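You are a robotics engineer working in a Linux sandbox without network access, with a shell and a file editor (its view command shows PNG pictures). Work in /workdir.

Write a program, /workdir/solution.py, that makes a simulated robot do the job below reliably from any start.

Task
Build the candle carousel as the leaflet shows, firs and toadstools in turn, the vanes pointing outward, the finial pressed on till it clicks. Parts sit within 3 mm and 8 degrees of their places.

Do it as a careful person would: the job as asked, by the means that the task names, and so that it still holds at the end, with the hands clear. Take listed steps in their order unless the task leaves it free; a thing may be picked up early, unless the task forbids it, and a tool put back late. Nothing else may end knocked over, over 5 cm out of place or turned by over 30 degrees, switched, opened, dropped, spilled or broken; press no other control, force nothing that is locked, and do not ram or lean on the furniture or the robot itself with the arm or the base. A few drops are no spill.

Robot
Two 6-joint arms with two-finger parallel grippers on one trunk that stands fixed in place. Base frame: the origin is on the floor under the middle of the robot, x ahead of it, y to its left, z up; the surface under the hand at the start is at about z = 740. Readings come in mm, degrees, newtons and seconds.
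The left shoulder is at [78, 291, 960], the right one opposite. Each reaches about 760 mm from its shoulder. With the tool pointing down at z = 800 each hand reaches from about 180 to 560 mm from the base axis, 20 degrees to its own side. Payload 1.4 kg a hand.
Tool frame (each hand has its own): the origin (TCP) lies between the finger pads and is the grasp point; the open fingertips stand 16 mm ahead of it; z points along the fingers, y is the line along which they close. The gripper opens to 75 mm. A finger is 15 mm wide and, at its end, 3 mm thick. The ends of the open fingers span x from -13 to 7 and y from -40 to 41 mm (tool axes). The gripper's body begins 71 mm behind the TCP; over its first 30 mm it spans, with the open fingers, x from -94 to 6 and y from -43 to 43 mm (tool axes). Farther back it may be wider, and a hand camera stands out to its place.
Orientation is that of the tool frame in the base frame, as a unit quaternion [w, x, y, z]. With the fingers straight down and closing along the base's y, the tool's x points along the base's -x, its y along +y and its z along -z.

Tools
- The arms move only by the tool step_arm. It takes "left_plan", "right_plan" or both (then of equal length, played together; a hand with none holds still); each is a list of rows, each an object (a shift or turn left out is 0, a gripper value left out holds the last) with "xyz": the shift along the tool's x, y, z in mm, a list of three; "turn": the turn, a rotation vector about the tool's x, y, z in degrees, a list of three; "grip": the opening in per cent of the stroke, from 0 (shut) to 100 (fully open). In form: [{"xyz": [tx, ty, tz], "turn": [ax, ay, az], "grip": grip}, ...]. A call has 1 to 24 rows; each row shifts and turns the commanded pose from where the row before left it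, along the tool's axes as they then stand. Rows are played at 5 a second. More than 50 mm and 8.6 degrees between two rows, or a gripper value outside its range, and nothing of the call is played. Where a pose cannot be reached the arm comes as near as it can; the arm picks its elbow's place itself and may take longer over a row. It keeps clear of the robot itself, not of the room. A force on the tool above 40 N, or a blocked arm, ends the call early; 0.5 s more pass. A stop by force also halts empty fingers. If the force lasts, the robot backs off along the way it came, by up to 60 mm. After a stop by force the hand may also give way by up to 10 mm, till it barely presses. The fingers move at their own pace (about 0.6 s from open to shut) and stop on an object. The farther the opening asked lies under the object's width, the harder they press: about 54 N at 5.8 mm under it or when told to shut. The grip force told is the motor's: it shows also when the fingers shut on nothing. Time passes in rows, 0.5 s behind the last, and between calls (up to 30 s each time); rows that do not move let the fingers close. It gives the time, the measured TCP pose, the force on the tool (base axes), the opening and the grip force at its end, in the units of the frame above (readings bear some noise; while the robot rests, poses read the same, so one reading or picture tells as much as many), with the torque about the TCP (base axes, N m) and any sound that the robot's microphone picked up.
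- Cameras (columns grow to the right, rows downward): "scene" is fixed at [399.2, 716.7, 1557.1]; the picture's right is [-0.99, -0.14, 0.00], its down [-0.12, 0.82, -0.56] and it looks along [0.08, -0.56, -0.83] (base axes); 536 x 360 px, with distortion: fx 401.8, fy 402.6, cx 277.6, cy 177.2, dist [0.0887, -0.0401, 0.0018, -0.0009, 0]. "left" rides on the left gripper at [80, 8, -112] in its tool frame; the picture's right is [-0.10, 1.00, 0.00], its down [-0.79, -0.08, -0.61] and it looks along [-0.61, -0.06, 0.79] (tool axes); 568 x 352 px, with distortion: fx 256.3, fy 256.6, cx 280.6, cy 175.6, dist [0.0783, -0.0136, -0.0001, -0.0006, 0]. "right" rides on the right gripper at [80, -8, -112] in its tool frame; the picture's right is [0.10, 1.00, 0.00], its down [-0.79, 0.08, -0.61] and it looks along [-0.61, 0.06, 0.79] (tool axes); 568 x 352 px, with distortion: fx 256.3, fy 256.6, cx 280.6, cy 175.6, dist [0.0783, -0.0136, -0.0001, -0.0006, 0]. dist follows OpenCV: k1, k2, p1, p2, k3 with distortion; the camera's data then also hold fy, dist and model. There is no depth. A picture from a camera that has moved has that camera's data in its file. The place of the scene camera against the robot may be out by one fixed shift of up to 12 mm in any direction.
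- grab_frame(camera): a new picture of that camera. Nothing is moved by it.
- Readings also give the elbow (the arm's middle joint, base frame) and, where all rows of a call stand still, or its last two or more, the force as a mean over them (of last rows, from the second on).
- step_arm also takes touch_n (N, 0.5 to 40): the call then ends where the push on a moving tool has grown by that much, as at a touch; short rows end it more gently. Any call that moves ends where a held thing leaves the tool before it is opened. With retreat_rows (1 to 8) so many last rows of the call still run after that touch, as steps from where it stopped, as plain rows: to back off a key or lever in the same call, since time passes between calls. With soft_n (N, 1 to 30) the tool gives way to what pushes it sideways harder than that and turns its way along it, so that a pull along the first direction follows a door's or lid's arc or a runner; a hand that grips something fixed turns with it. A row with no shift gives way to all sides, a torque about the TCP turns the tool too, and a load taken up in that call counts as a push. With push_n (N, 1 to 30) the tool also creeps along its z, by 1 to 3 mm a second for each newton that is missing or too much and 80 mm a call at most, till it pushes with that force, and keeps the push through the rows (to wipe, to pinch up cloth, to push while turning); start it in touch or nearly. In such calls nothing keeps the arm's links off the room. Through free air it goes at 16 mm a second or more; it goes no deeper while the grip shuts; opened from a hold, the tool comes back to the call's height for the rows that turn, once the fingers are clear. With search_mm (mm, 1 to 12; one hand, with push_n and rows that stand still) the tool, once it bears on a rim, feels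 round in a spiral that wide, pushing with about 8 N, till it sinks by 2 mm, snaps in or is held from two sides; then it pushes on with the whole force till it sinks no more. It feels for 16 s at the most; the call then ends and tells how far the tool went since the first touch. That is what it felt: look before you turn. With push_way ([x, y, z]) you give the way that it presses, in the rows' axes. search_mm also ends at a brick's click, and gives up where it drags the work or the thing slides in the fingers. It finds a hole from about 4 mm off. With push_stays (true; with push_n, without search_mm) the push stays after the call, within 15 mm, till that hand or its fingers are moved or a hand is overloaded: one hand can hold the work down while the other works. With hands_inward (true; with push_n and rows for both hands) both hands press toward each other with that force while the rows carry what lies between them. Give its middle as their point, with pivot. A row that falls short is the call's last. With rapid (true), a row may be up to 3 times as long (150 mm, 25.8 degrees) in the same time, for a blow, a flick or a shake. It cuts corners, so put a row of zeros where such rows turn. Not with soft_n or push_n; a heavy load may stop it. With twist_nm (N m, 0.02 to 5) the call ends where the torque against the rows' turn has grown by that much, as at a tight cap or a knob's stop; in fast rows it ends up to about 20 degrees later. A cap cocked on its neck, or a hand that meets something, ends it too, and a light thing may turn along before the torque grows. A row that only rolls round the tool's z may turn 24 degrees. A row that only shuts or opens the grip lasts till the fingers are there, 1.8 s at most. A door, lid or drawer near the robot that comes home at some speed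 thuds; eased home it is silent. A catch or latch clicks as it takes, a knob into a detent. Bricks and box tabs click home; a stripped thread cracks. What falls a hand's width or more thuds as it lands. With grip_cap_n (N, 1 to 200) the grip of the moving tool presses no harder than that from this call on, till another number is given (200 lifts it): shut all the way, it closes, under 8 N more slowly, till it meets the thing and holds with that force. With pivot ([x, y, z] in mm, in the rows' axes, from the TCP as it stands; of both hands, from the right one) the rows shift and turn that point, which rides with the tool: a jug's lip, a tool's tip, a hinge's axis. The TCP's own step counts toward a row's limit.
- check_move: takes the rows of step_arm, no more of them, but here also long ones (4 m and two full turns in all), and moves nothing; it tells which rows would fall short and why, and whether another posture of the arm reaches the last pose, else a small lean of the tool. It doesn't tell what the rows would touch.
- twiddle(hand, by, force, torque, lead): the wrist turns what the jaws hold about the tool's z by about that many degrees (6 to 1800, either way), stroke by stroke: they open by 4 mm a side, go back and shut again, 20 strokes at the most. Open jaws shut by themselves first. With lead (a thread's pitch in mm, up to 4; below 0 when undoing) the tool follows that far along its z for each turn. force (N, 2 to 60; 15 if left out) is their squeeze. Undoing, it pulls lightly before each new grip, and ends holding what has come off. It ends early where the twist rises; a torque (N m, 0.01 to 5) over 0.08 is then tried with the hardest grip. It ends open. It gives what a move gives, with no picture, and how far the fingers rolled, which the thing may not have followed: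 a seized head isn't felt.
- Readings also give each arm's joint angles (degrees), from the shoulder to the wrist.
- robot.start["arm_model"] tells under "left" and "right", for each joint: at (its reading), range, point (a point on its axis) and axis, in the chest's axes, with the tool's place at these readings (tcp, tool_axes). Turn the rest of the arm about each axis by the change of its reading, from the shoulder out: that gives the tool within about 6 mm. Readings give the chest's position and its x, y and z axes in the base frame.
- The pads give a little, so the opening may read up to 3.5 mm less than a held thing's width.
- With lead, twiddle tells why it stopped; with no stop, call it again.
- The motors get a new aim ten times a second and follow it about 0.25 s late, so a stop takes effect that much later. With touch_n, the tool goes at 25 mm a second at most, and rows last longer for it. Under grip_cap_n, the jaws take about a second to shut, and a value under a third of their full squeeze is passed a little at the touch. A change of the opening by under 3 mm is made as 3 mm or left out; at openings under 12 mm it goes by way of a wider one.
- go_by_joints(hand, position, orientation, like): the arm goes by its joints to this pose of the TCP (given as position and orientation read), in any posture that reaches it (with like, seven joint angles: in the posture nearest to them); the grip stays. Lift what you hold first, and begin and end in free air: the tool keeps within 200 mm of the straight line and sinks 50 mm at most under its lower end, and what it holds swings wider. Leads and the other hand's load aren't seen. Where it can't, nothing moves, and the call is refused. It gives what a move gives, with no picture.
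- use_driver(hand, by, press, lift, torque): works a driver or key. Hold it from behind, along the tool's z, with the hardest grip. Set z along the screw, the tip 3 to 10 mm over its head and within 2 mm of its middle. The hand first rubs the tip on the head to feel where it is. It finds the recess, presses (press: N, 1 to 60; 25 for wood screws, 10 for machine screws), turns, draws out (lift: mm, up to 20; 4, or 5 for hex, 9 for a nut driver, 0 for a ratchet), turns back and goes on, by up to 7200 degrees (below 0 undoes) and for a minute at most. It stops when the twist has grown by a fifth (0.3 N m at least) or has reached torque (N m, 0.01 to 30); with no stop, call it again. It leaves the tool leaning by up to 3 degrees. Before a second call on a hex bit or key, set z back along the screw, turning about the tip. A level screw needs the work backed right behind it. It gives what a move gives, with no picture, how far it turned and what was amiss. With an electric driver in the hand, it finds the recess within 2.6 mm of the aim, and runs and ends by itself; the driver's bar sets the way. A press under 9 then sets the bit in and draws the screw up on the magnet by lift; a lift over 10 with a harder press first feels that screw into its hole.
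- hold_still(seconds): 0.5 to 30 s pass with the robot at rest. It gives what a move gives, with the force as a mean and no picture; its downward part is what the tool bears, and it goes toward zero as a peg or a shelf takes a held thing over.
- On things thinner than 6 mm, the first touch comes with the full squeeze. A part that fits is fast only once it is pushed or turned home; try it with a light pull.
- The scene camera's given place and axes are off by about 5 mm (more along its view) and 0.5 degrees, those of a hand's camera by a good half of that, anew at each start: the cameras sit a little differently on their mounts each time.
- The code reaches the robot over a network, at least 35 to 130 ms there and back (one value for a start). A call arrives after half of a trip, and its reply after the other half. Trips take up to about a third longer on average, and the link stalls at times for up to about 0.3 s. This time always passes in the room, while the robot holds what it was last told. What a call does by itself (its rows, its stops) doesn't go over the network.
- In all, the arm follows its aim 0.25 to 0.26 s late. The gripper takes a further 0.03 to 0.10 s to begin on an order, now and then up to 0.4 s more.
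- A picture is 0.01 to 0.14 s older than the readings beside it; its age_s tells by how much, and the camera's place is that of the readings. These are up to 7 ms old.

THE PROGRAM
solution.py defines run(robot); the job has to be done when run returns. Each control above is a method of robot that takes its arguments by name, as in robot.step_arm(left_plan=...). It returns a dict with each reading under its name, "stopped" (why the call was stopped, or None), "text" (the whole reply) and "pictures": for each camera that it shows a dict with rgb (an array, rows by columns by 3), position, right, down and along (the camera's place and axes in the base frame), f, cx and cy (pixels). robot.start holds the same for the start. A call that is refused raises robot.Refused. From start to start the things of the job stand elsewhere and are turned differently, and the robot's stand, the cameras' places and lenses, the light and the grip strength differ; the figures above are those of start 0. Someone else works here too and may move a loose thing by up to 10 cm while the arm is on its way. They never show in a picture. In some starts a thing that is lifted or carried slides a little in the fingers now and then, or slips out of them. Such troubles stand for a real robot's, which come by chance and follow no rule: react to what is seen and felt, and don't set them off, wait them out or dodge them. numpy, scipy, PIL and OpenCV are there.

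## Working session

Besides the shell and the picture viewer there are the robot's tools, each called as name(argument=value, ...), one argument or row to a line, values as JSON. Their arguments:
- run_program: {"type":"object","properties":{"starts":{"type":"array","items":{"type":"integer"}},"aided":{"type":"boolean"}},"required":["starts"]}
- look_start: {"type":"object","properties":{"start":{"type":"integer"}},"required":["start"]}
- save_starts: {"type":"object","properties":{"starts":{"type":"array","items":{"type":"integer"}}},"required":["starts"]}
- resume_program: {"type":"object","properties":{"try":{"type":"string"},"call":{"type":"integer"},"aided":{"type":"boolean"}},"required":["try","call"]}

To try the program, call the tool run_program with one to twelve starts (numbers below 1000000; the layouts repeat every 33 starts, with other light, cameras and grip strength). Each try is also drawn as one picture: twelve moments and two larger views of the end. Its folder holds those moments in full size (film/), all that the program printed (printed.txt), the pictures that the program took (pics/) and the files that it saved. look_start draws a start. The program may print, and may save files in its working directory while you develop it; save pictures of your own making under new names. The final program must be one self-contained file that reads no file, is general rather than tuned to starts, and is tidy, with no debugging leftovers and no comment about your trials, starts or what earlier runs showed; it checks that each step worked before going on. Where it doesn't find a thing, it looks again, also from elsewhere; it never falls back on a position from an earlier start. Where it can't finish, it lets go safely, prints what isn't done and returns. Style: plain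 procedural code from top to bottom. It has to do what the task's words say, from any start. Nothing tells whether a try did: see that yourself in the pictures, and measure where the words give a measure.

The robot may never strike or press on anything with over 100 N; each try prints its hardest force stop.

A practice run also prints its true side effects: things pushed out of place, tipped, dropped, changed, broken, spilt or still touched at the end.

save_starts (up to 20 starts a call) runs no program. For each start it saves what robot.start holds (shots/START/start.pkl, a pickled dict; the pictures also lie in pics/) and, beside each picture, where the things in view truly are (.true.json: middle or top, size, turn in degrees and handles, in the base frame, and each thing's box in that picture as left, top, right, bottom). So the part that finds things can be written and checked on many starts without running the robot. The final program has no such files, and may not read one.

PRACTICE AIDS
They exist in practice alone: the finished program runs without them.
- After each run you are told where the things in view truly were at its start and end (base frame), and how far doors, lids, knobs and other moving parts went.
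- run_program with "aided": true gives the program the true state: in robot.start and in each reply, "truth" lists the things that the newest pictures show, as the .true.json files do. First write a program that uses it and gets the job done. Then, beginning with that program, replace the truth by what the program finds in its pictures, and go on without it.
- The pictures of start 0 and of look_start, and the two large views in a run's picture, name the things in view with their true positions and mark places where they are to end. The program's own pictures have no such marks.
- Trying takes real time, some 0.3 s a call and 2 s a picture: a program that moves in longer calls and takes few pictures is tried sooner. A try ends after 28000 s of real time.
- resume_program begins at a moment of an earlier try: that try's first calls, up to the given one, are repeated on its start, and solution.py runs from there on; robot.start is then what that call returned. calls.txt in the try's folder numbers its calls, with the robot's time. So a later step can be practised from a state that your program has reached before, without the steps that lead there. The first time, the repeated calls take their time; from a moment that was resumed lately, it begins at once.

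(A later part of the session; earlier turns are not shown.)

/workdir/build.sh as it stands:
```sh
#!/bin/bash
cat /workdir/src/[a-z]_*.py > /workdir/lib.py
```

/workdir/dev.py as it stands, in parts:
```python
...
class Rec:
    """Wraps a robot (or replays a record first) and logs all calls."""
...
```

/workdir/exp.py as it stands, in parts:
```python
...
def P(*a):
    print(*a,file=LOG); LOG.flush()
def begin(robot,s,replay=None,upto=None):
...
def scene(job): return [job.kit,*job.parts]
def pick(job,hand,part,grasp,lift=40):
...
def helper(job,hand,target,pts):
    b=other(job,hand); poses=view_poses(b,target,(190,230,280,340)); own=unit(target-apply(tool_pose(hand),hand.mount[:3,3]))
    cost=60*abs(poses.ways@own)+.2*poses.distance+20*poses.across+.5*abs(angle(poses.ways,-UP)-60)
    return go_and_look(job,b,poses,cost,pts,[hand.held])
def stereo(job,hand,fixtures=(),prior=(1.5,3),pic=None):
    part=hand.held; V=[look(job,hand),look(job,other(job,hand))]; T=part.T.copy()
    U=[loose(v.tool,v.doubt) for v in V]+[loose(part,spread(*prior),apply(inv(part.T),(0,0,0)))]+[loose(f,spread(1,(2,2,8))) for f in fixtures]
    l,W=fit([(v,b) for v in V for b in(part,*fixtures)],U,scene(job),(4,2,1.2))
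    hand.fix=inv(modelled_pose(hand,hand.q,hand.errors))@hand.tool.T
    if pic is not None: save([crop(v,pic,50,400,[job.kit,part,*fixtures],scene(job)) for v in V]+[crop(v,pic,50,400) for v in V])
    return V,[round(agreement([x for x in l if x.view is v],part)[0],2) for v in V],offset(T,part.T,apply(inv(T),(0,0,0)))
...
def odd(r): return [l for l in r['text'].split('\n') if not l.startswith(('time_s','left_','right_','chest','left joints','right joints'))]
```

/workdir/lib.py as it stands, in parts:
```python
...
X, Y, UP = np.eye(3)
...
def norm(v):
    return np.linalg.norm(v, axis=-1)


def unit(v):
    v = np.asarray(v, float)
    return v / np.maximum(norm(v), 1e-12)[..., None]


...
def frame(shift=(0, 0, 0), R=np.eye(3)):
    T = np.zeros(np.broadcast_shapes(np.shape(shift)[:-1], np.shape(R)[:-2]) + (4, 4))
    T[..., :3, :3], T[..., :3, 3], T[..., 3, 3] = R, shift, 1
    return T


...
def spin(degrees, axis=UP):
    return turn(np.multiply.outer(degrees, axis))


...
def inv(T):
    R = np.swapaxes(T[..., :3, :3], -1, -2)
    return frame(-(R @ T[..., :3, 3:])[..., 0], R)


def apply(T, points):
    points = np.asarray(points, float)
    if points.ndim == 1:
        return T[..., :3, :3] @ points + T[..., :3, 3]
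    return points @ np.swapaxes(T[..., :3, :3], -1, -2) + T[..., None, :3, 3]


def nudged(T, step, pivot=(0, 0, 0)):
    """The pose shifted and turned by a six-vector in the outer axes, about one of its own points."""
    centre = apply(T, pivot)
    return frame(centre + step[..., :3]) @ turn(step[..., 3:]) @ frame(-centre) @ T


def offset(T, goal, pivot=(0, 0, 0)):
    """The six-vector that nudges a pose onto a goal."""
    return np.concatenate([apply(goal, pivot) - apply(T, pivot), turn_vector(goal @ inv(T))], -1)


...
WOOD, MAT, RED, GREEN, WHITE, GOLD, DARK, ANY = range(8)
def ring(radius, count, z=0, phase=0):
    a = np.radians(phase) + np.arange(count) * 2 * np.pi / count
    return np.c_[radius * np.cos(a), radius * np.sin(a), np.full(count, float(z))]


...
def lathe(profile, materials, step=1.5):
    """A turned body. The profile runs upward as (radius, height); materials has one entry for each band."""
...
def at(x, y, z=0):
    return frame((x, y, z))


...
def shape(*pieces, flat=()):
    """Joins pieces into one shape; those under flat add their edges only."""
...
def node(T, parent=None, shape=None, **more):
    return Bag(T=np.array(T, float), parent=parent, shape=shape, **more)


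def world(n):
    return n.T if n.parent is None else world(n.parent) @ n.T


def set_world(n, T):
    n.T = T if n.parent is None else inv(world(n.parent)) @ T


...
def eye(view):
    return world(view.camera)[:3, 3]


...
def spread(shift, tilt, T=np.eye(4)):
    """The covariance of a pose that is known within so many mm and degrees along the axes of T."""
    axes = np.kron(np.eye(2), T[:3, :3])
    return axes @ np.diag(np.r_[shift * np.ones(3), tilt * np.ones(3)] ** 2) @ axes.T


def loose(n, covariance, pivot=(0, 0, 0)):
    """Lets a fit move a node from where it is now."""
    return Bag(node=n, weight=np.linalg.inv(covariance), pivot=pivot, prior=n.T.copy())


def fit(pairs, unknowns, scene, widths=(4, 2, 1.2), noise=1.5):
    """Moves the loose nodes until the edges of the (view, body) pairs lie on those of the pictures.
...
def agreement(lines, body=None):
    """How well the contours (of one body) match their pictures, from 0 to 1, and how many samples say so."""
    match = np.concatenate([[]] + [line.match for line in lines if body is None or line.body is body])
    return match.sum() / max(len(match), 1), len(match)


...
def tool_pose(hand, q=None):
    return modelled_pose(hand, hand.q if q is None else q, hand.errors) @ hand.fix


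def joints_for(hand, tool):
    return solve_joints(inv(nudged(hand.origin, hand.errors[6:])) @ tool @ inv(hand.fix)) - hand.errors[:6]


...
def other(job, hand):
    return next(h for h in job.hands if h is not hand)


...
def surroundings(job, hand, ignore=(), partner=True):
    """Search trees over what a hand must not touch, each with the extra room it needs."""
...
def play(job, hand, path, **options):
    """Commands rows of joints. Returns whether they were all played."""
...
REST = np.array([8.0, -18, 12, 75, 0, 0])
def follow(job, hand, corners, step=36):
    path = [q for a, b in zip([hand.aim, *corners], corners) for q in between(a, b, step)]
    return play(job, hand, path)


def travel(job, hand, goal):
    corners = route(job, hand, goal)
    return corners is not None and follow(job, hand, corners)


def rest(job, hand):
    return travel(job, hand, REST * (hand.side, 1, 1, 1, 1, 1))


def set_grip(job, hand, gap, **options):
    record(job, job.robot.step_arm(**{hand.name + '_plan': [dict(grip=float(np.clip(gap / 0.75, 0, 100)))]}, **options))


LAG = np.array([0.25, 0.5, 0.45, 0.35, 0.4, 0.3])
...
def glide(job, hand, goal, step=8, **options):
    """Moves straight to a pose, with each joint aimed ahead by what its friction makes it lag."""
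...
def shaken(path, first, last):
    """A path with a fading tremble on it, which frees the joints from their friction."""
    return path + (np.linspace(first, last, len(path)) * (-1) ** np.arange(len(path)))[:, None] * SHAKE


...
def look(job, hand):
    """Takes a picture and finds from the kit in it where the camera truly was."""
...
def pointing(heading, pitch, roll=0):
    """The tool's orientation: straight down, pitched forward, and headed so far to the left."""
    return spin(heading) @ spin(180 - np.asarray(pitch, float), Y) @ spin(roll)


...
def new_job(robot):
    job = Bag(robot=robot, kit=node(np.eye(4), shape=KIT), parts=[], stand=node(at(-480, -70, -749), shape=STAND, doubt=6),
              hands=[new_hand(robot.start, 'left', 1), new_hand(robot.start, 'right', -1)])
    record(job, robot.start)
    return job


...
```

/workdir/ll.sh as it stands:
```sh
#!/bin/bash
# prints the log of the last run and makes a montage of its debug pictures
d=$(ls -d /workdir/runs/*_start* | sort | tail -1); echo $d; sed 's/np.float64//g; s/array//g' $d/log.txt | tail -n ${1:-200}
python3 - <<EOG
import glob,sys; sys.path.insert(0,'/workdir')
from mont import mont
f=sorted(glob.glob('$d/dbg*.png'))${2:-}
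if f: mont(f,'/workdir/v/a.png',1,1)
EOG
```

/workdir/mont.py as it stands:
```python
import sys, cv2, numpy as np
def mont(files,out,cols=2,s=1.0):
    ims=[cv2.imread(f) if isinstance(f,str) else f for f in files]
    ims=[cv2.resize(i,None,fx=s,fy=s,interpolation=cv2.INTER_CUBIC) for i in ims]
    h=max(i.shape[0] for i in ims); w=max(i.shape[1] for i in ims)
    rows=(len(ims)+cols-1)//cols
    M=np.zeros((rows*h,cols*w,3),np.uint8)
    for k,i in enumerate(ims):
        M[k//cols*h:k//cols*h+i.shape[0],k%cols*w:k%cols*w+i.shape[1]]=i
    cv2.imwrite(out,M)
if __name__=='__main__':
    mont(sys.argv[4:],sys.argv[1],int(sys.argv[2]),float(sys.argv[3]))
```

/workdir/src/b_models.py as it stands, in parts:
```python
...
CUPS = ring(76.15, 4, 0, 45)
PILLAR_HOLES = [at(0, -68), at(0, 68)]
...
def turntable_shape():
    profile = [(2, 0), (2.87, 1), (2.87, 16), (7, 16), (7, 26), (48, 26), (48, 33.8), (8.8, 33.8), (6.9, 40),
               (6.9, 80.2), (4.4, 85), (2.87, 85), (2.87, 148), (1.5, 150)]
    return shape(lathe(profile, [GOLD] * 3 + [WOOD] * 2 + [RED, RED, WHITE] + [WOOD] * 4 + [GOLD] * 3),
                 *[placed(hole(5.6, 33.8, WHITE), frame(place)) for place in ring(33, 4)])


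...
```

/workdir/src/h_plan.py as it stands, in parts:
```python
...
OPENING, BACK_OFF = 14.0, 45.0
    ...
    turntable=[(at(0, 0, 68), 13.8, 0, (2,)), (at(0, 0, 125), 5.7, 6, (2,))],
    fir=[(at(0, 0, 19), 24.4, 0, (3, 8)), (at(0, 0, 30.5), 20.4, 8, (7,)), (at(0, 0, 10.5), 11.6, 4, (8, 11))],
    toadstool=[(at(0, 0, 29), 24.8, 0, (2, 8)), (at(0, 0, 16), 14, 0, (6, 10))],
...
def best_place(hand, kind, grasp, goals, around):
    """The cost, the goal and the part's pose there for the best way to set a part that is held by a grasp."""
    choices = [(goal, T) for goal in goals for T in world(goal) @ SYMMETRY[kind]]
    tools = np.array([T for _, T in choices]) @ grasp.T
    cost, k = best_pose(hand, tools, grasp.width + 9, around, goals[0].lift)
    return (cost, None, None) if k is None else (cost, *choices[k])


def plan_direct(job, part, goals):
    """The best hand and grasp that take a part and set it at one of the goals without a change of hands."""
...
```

View /workdir/v/a.png

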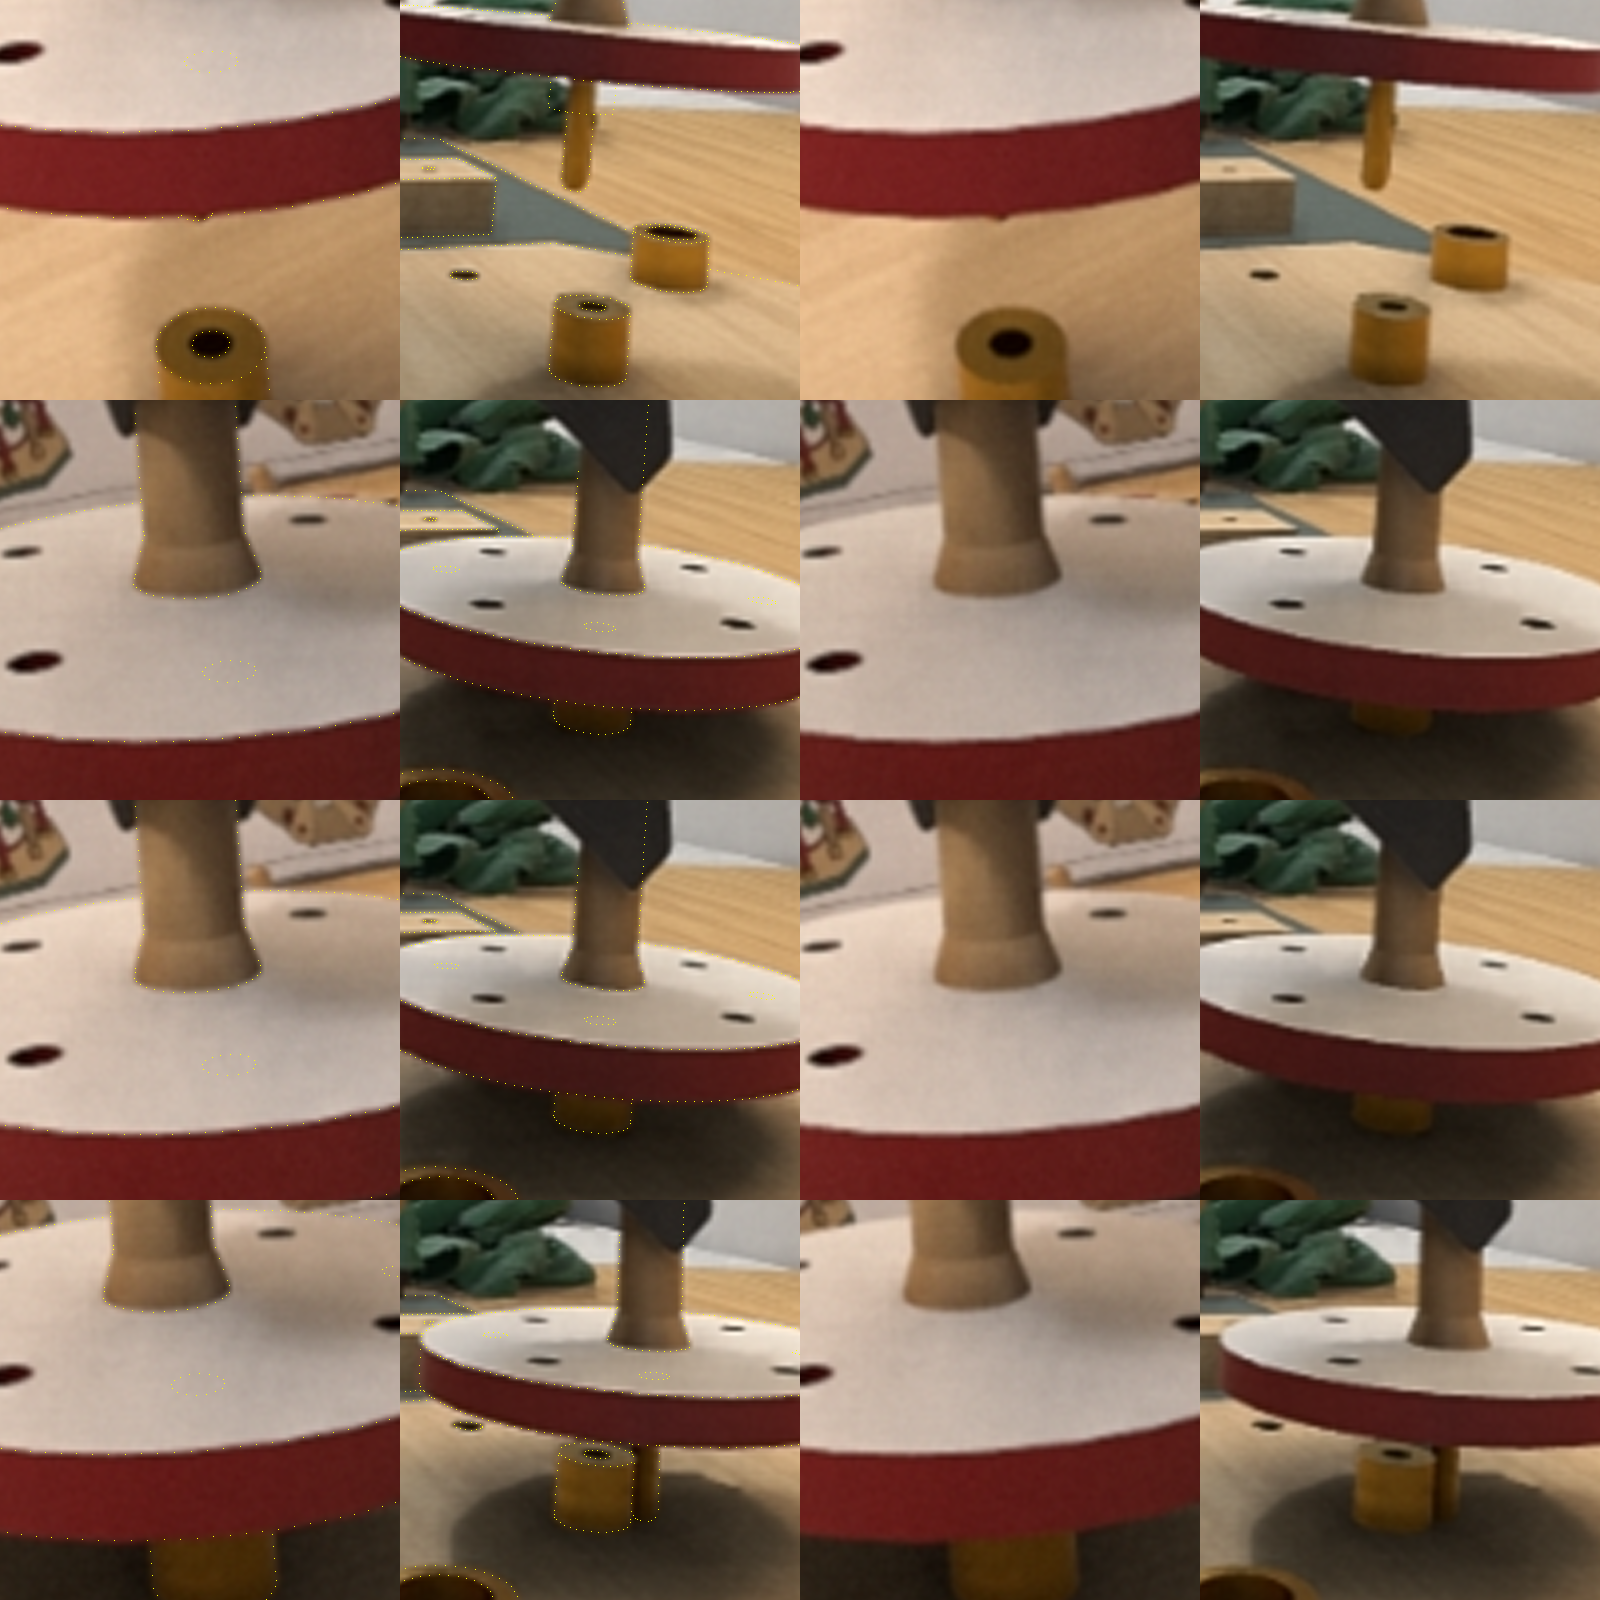

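```bash
cd /workdir; python3 - <<'EOF'
p='src/b_models.py'; s=open(p).read()
s=s.replace("""    profile = [(2, 0), (2.87, 1), (2.87, 16), (7, 16), (7, 26), (48, 26), (48, 33.8), (8.8, 33.8), (6.9, 40),
               (6.9, 80.2), (4.4, 85), (2.87, 85), (2.87, 148), (1.5, 150)]
    return shape(lathe(profile, [GOLD] * 3 + [WOOD] * 2 + [RED, RED, WHITE] + [WOOD] * 4 + [GOLD] * 3),""",
"""    profile = [(1.3, 0), (2.87, 2), (2.87, 26), (48, 26), (48, 33.8), (8.8, 33.8), (6.9, 40),
               (6.9, 80.2), (4.4, 85), (2.87, 85), (2.87, 148), (1.3, 150)]
    return shape(lathe(profile, [GOLD] * 3 + [RED, RED, WHITE] + [WOOD] * 4 + [GOLD] * 3),""")
open(p,'w').write(s)
p='src/h_plan.py'; s=open(p).read()
s=s.replace("24.4, 0, (3, 8))","24.4, 0, (6, 10))")
open(p,'w').write(s)
EOF
./build.sh; cat >> exp.py <<'EOF'
def family(job,f): return [p for p in job.parts if p.parent is f]
def find_spin(job,views,body,period):
    T=body.T.copy(); sc=[]
    for a in np.arange(0,period,4):
        body.T=T@spin(a); l,_=fit([(v,body) for v in views],[],scene(job),(2,))
        sc.append(sum(x.match[x.left==DARK].sum() for x in l))
    body.T=T@spin(4*np.argmax(sc)); return 4*np.argmax(sc),round(max(sc),1),round(np.median(sc),1)
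def line_up(job,hand,goal,height,fixtures,mouths,tol=.7,extra=7):
    part=hand.held
    def wanted(up): return joints_for(hand,at(0,0,up)@world(goal)@inv(part.T))
    low,high=wanted(height),wanted(height+9)
    path=np.r_[[high],shaken(np.tile(high,(14,1)),2.8,.7),[high],high+np.array([.3,.7,1])[:,None]*(low-high)+LAG*np.clip((low-high)/.15,-1,1)]
    path+=wanted(height+extra)-low
    for i in range(7):
        play(job,hand,path); m=stereo(job,hand,fixtures,prior=(.7,1))
        miss=apply(world(part),mouths)-apply(at(0,0,height)@world(goal),mouths); o=offset(world(goal),world(part))[3:]
        P('   try',i,m[1],'miss',miss.ravel(),'ang',o)
        if norm(miss[:,:2]).max()<tol and -1.5<miss[0,2]<2: return True
        path+=wanted(height)-hand.q
    return False
def sink(job,hand,mm,rows,shake=0):
    d=joints_for(hand,at(0,0,-mm)@tool_pose(hand))-hand.q
    path=hand.aim+np.linspace(0,1,rows+1)[1:,None]*d
    play(job,hand,shaken(path,shake,shake)); hand.aim=hand.aim
    if shake: play(job,hand,shaken(np.tile(path[-1],(8,1)),shake,0))
def install(job,kind,goals,depth,fixtures=(),mouths=[(0,0,0)],period=None,part=None,plan=None,release=True):
    t=time.time(); part=part or [p for p in job.parts if p.kind==kind and not p.built][0]; mouths=np.array(mouths,float)
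    pl=plan or plan_direct(job,part,goals); h=pl.hand; rest(job,other(job,h)); pick(job,h,part,pl.grasp)
    v=look(job,h); T0=part.T.copy(); l,_=fit([(v,part)],[loose(part,spread(1.5,3),apply(inv(part.T),(0,0,0)))],scene(job),(4,2,1.2)); P('  inhand',round(agreement(l)[0],2),offset(T0,part.T,apply(inv(T0),(0,0,0))))
    c,g,T=best_place(h,kind,Bag(T=inv(part.T),width=pl.grasp.width),goals,surroundings(job,h,partner=False))
    if g is None: c,g,T=best_place(h,kind,pl.grasp,goals,surroundings(job,h,partner=False)); P('  nominal grasp used')
    set_world(g,T)
    assert travel(job,h,joints_for(h,at(0,0,depth+22)@T@inv(part.T)))
    tgt=apply(T,mouths[0])+(depth+8)*UP
    assert helper(job,h,tgt,np.r_[tgt+ring(5,4,-5),tgt+ring(5,4,20)]) is not None
    m=stereo(job,h,fixtures,pic=tgt); P('  stereo',m[1:])
    if period: P('  spin',find_spin(job,m[0],fixtures[0],period))
    for k in range(3):
        line_up(job,h,g,depth+2,fixtures,mouths,extra=7 if k==0 else 3)
        sink(job,h,7,2); z=offset(world(g),world(part)); P('  first',z[:3],h.force)
        if z[2]<depth-1.2: break
        glide(job,h,at(0,0,8)@tool_pose(h))
    sink(job,h,z[2]+8,8,1.8); P('  second',offset(world(g),world(part))[:3],h.force,odd(job.robot.log[-1][2]))
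    m=stereo(job,h,fixtures,prior=(.7,1),pic=tgt-depth*UP); P('  seated',m[1],offset(world(g),world(part)))
    if release: let_go(job,h,g,pl.grasp.width,fixtures)
    goals[:]=[x for x in goals if x is not g]; P('  time',round(time.time()-t),len(job.robot.log)); return part,h,g
def let_go(job,h,g,width,fixtures):
    part=h.held
    play(job,h,[h.q]); set_grip(job,h,width+9); W=world(part); part.parent=g.parent; set_world(part,W); h.held=None; part.built=True
    glide(job,h,tool_pose(h)@at(0,0,-BACK_OFF),5)
    V=[look(job,x) for x in job.hands]
    l,_=fit([(v,b) for v in V for b in(part,*fixtures)],[loose(part,spread(1,2))]+[loose(f,spread(1,(2,2,8))) for f in fixtures],scene(job),(4,2,1.2)); P('  left',round(agreement(l,part)[0],2),offset(world(g),world(part)),[offset(np.eye(4),f.T) for f in fixtures])
    return V
EOF
cat > solution.py <<'EOF'
import sys; sys.path.insert(0,'/workdir')
from exp import *
def run(robot):
    R,job=begin(robot,27)
    tt,h,g=install(job,'turntable',[node(at(0,0,9.5),lift=30)],20)
    V=[look(job,x) for x in job.hands]; P(find_spin(job,V,tt,90)); fit([(v,tt) for v in V],[loose(tt,spread(1,(2,2,8)))],scene(job)); P(offset(np.eye(4),tt.T))
    for k,a in(('fir',0),('toadstool',90)):
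        goals=[node(spin(a+b)@at(33,0,26.3),tt,lift=20) for b in(0,180)]
        for i in range(2): install(job,k,goals,7.5,[tt])
    goals=[node(T@at(0,0,4.7),lift=25) for T in PILLAR_HOLES]
    for i in range(2): install(job,'pillar',goals,13)
    goals=[node(frame(c+[0,0,18]),lift=25) for c in CUPS]
    for i in range(4): install(job,'candle',goals,11.7)
EOF
```

```text
(no output)
```

run_program(
  starts=[27],
)

```text
start 27: the program crashed; ended at 146 s after 93 calls; force stops 0; side effects: carousel figure0 is still touched; picture: runs/014_start27/film.png
truly, at the start (base frame, mm): spindle turntable middle [474.0, 266.0, 824.0], turned -90.0 degrees; fir figure middle [523.0, 453.0, 776.0], turned 171.0 degrees; toadstool figure middle [328.0, 385.0, 769.0], turned -105.0 degrees; fir figure middle [413.0, 379.0, 776.0], turned 93.0 degrees; toadstool figure middle [234.0, -15.0, 769.0], turned -105.0 degrees; turned pillar middle [474.0, 419.0, 810.0], turned -90.0 degrees; turned pillar middle [474.0, 363.0, 810.0], turned -90.0 degrees; top beam middle [289.0, 331.0, 753.0], turned -90.0 degrees; small candle middle [274.0, 141.0, 780.0], turned -90.0 degrees; small candle middle [274.0, 91.0, 780.0], turned -90.0 degrees; small candle middle [274.0, 41.0, 780.0], turned -90.0 degrees; small candle middle [274.0, -9.0, 780.0], turned -90.0 degrees; fan hub middle [257.0, -123.0, 773.0], turned -60.0 degrees; fan vane middle [374.0, -134.0, 764.0], turned -90.0 degrees; fan vane middle [440.0, -134.0, 764.0], turned -90.0 degrees; fan vane middle [599.0, -99.0, 750.0], turned -65.0 degrees
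truly, at the end (base frame, mm): spindle turntable middle [437.0, 66.0, 832.0], turned -115.0 degrees; fir figure middle [521.0, 449.0, 813.0], turned 172.0 degrees; toadstool figure middle [328.0, 385.0, 769.0], turned -105.0 degrees; fir figure middle [413.0, 379.0, 776.0], turned 93.0 degrees; toadstool figure middle [234.0, -15.0, 769.0], turned -105.0 degrees; turned pillar middle [474.0, 419.0, 810.0], turned -90.0 degrees; turned pillar middle [474.0, 363.0, 810.0], turned -90.0 degrees; top beam middle [289.0, 331.0, 753.0], turned -90.0 degrees; small candle middle [274.0, 141.0, 780.0], turned -90.0 degrees; small candle middle [274.0, 91.0, 780.0], turned -90.0 degrees; small candle middle [274.0, 41.0, 780.0], turned -90.0 degrees; small candle middle [274.0, -9.0, 780.0], turned -90.0 degrees; fan hub middle [257.0, -123.0, 773.0], turned -60.0 degrees; fan vane middle [374.0, -134.0, 764.0], turned -90.0 degrees; fan vane middle [440.0, -134.0, 764.0], turned -90.0 degrees; fan vane middle [599.0, -99.0, 750.0], turned -65.0 degrees
Traceback (most recent call last):
  File "solution.py", line 9, in run
    for i in range(2): install(job,k,goals,7.5,[tt])
                       ~~~~~~~^^^^^^^^^^^^^^^^^^^^^^
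  File "/workdir/exp.py", line 78, in install
    assert travel(job,h,joints_for(h,at(0,0,depth+22)@T@inv(part.T)))
           ~~~~~~^^^^^^^^^^^^^^^^^^^^^^^^^^^^^^^^^^^^^^^^^^^^^^^^^^^^
AssertionError
```

```bash
cd /workdir; ./ll.sh 200 '[2:6]'
```

```text
/workdir/runs/014_start27
pick turntable at[-0.   -1.53 69.29] w13.8 tilt50 moved [-0.05 -0.07  0.19] err [-0.34  1.36 -0.36] [-0.34  1.36 -0.36]
  gap 12.7 12.7 force [ 0.4 -0.1 -2.4]
  inhand 0.75 [-0.33 -0.18  0.46 -0.39 -0.18  0.4 ]
  stereo ([(0.74), (0.83)], ([-0.01, -0.02,  0.04, -0.53,  0.01, -0.58]))
   try 0 [(0.74), (0.75)] miss [-4.25  1.81  2.43] ang [0.79 0.78 0.03]
   try 1 [(0.74), (0.76)] miss [-2.49 -0.05 -0.89] ang [ 0.01  0.37 -0.2 ]
   try 2 [(0.73), (0.75)] miss [ 2.33 -0.35  1.23] ang [-0.16 -0.28  0.15]
   try 3 [(0.74), (0.76)] miss [-0.05  0.87  0.15] ang [-0.11  0.01 -0.1 ]
   try 4 [(0.73), (0.73)] miss [-0.59 -0.58 -0.45] ang [ 0.12  0.2  -0.27]
   try 5 [(0.73), (0.76)] miss [ 0.28  0.55 -1.4 ] ang [-0.05 -0.13  0.2 ]
  first [ 0.15  0.39 13.57] [ 0.1 -1.1  0.4]
  second [ 1.15 -0.44 -2.23] [-3.   1.2  4.6] []
  seated [(0.75), (0.76)] [ 0.4  -0.16 -1.66 -0.06 -0.01 -0.11]
  left 0.8 [ 0.49 -0.16 -1.7  -0.02 -0.18 -0.08] []
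  time 32 81
(np.int64(52), (57.4), (3.2))
[  0.46  -0.14   7.82   0.1   -0.16 -69.61]
pick fir at[ 0. -0. 29.] w24.4 tilt0 moved [ 0.32  0.09 -0.15] err [-0.25  0.32 -1.78] [-0.24  0.31 -1.59]
  gap 22.9 22.9 force [-2.3 -0.8 -1. ]
  inhand 0.65 [ 0.95 -1.18 -3.37 -4.36  0.65 -0.2 ]
```

```bash
cd /workdir; cat > solution.py <<'EOF'
import sys; sys.path.insert(0,'/workdir')
from exp import *
def run(robot):
    R=Rec(robot); job=new_job(R); h=job.hands[0]; follow(job,job.hands[1],[REST*(-1,1,1,1,1,1)])
    rng=np.random.default_rng(1)
    for T in(at(-45,0,140)@pointing(-30,50),at(-100,30,110)@pointing(-10,15),at(100,20,170)@pointing(-50,55)):
        follow(job,h,[joints_for(h,T)]); P('pose',h.q)
        def paths(T):
            low,high=joints_for(h,T),joints_for(h,at(0,0,9)@T); ff=LAG*np.clip((low-high)/.15,-1,1)
            d=joints_for(h,at(0,0,14)@T)-low; yaw=joints_for(h,nudged(T,np.array([0,0,0,0,0,4.])))-low
            run=d+yaw; run=np.sign(run)*np.maximum(abs(run),1.3)
            k=np.arange(18)
            return dict(v1=np.r_[[high],shaken(np.tile(high,(14,1)),2.8,.7),[high],high+np.array([.3,.7,1])[:,None]*(low-high)+ff],
              v2=np.r_[[high],shaken(np.tile(high,(18,1)),4.2,1),[high],high+np.array([.3,.7,1])[:,None]*(low-high)+ff],
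              v3=low+np.array([.6,1.2,1.2,1.2,1,.8,.6,.4,.2,0,-.2])[:,None]*run,
              v4=low+np.array([.6,1.2,1.2,1.2,.6,0,-.2])[:,None]*run,
              v5=shaken(low+np.r_[1,1,np.linspace(1,0,14)**2,np.zeros(8)][:,None]*(high-low),3.6,.9))
        for name in paths(T):
            E=[]
            for i in range(7):
                G=frame(rng.uniform(-2.5,2.5,3))@T; play(job,h,paths(G)[name]); E.append(offset(G,tool_pose(h))[:3])
            u=unit((T[:3,3]-h.origin[:3,3])*(1,1,0)); E=np.array(E)[1:]@np.array([u,np.cross(UP,u),UP]).T
            P(name,E.mean(0),E.std(0,ddof=1))
EOF
```

```text
(no output)
```

run_program(
  starts=[27,38],
)

```text
start 27: the program ran to its end; ended at 425 s after 109 calls; force stops 0; side effects: none; picture: runs/015_start27/film.png
truly, at the start (base frame, mm): spindle turntable middle [474.0, 266.0, 824.0], turned -90.0 degrees; fir figure middle [523.0, 453.0, 776.0], turned 171.0 degrees; toadstool figure middle [328.0, 385.0, 769.0], turned -105.0 degrees; fir figure middle [413.0, 379.0, 776.0], turned 93.0 degrees; toadstool figure middle [234.0, -15.0, 769.0], turned -105.0 degrees; turned pillar middle [474.0, 419.0, 810.0], turned -90.0 degrees; turned pillar middle [474.0, 363.0, 810.0], turned -90.0 degrees; top beam middle [289.0, 331.0, 753.0], turned -90.0 degrees; small candle middle [274.0, 141.0, 780.0], turned -90.0 degrees; small candle middle [274.0, 91.0, 780.0], turned -90.0 degrees; small candle middle [274.0, 41.0, 780.0], turned -90.0 degrees; small candle middle [274.0, -9.0, 780.0], turned -90.0 degrees; fan hub middle [257.0, -123.0, 773.0], turned -60.0 degrees; fan vane middle [374.0, -134.0, 764.0], turned -90.0 degrees; fan vane middle [440.0, -134.0, 764.0],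 turned -90.0 degrees; fan vane middle [599.0, -99.0, 750.0], turned -65.0 degrees
truly, at the end (base frame, mm): spindle turntable middle [474.0, 266.0, 824.0], turned -90.0 degrees; fir figure middle [523.0, 453.0, 776.0], turned 171.0 degrees; toadstool figure middle [328.0, 385.0, 769.0], turned -105.0 degrees; fir figure middle [413.0, 379.0, 776.0], turned 93.0 degrees; toadstool figure middle [234.0, -15.0, 769.0], turned -105.0 degrees; turned pillar middle [474.0, 419.0, 810.0], turned -90.0 degrees; turned pillar middle [474.0, 363.0, 810.0], turned -90.0 degrees; top beam middle [289.0, 331.0, 753.0], turned -90.0 degrees; small candle middle [274.0, 141.0, 780.0], turned -90.0 degrees; small candle middle [274.0, 91.0, 780.0], turned -90.0 degrees; small candle middle [274.0, 41.0, 780.0], turned -90.0 degrees; small candle middle [274.0, -9.0, 780.0], turned -90.0 degrees; fan hub middle [257.0, -123.0, 773.0], turned -60.0 degrees; fan vane middle [374.0, -134.0, 764.0], turned -90.0 degrees; fan vane middle [440.0, -134.0, 764.0], turned -90.0 degrees; fan vane middle [599.0, -99.0, 750.0], turned -65.0 degrees

start 38: the program ran to its end; ended at 425 s after 109 calls; force stops 0; side effects: none; picture: runs/015_start38/film.png
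truly, at the start (base frame, mm): spindle turntable middle [624.0, 216.0, 824.0], turned -90.0 degrees; fir figure middle [538.0, 410.0, 776.0], turned 173.0 degrees; toadstool figure middle [582.0, 326.0, 769.0], turned -17.0 degrees; fir figure middle [492.0, 247.0, 776.0], turned 46.0 degrees; toadstool figure middle [377.0, 113.0, 769.0], turned 171.0 degrees; turned pillar middle [624.0, 369.0, 810.0], turned -90.0 degrees; turned pillar middle [624.0, 313.0, 810.0], turned -90.0 degrees; top beam middle [439.0, 281.0, 753.0], turned -90.0 degrees; small candle middle [424.0, 91.0, 780.0], turned -90.0 degrees; small candle middle [424.0, 41.0, 780.0], turned -90.0 degrees; small candle middle [424.0, -9.0, 780.0], turned -90.0 degrees; small candle middle [424.0, -59.0, 780.0], turned -90.0 degrees; fan hub middle [381.0, -165.0, 773.0], turned 117.0 degrees; fan vane middle [524.0, -184.0, 764.0], turned -90.0 degrees; fan vane middle [590.0, -184.0, 764.0], turned -90.0 degrees; fan vane middle [664.0, -144.0, 760.0], turned 31.0 degrees
truly, at the end (base frame, mm): spindle turntable middle [624.0, 216.0, 824.0], turned -90.0 degrees; fir figure middle [538.0, 410.0, 776.0], turned 173.0 degrees; fir figure middle [492.0, 247.0, 776.0], turned 46.0 degrees; toadstool figure middle [377.0, 113.0, 769.0], turned 171.0 degrees; turned pillar middle [624.0, 369.0, 810.0], turned -90.0 degrees; top beam middle [439.0, 281.0, 753.0], turned -90.0 degrees; small candle middle [424.0, 91.0, 780.0], turned -90.0 degrees; small candle middle [424.0, 41.0, 780.0], turned -90.0 degrees; small candle middle [424.0, -9.0, 780.0], turned -90.0 degrees; small candle middle [424.0, -59.0, 780.0], turned -90.0 degrees; fan hub middle [381.0, -165.0, 773.0], turned 117.0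 degrees; fan vane middle [524.0, -184.0, 764.0], turned -90.0 degrees; fan vane middle [590.0, -184.0, 764.0], turned -90.0 degrees; fan vane middle [664.0, -144.0, 760.0], turned 31.0 degrees; fan vane middle [466.0, -392.0, 750.0], turned -27.0 degrees; fan vane middle [590.0, -304.0, 764.0], turned -90.0 degrees
```

```bash
cd /workdir; cat runs/015*/log.txt
```

```text
pose [-31.84  12.62  35.15  -7.03   1.66  -1.51]
v1 [-1.28  0.31 -0.39] [0.31 0.29 0.28]
v2 [-1.32  0.83 -0.45] [0.22 0.42 0.18]
v3 [ 1.85 -0.32  2.84] [0.5  0.38 0.41]
v4 [ 2.27 -0.68  3.59] [0.33 0.21 0.39]
v5 [ 0.67 -0.27  0.75] [0.37 0.45 0.5 ]
pose [-31.82  23.29  12.99  39.23   5.23 -20.62]
v1 [1.07 0.3  1.38] [0.46 0.4  0.34]
v2 [1.8  0.47 1.39] [0.35 0.11 0.27]
v3 [3.13 1.07 2.37] [1.02 0.36 1.9 ]
v4 [4.05 1.25 2.85] [0.44 0.52 0.91]
v5 [2.59 0.52 0.88] [0.55 0.46 0.68]
pose [-15.99  34.29  -3.2    9.07 -27.12  21.4 ]
v1 [ 1.99 -0.34  3.56] [0.64 0.69 1.28]
v2 [ 1.36 -0.06  4.01] [0.18 0.36 0.58]
v3 [ 0.84 -0.37  3.5 ] [0.75 0.27 0.39]
v4 [ 1.09 -0.45  3.93] [0.58 0.43 0.88]
v5 [ 1.83 -1.36  0.52] [0.24 0.51 0.53]
pose [-32.14  12.66  35.4   -7.35   1.35  -1.68]
v1 [-0.83  0.1  -0.37] [0.61 0.29 0.26]
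v2 [-1.03  0.19 -0.9 ] [0.41 0.26 0.33]
v3 [ 1.57 -0.98  2.47] [0.27 0.42 0.75]
v4 [ 2.08 -0.82  3.31] [0.77 0.44 0.73]
v5 [ 1.16 -0.83  0.79] [0.43 0.2  0.52]
pose [-31.75  23.42  12.95  39.     5.19 -20.78]
v1 [ 1.43 -0.27  1.14] [0.65 0.17 0.76]
v2 [ 1.67 -0.65  1.42] [0.51 0.57 0.75]
v3 [3.91 0.86 2.84] [1.   0.76 0.43]
v4 [4.68 0.51 3.38] [0.52 0.98 0.84]
v5 [ 2.44 -0.21  0.75] [0.73 0.35 0.49]
pose [-15.9   34.41  -2.81   9.21 -27.38  21.28]
v1 [ 2.42 -0.87  3.24] [0.45 0.83 1.11]
v2 [ 1.36 -0.67  3.59] [0.87 0.77 0.88]
v3 [ 0.64 -0.06  3.74] [1.1  0.33 1.24]
v4 [ 1.46 -0.62  3.81] [0.95 0.62 0.77]
v5 [ 1.11 -1.31  0.2 ] [0.87 0.72 1.51]
```

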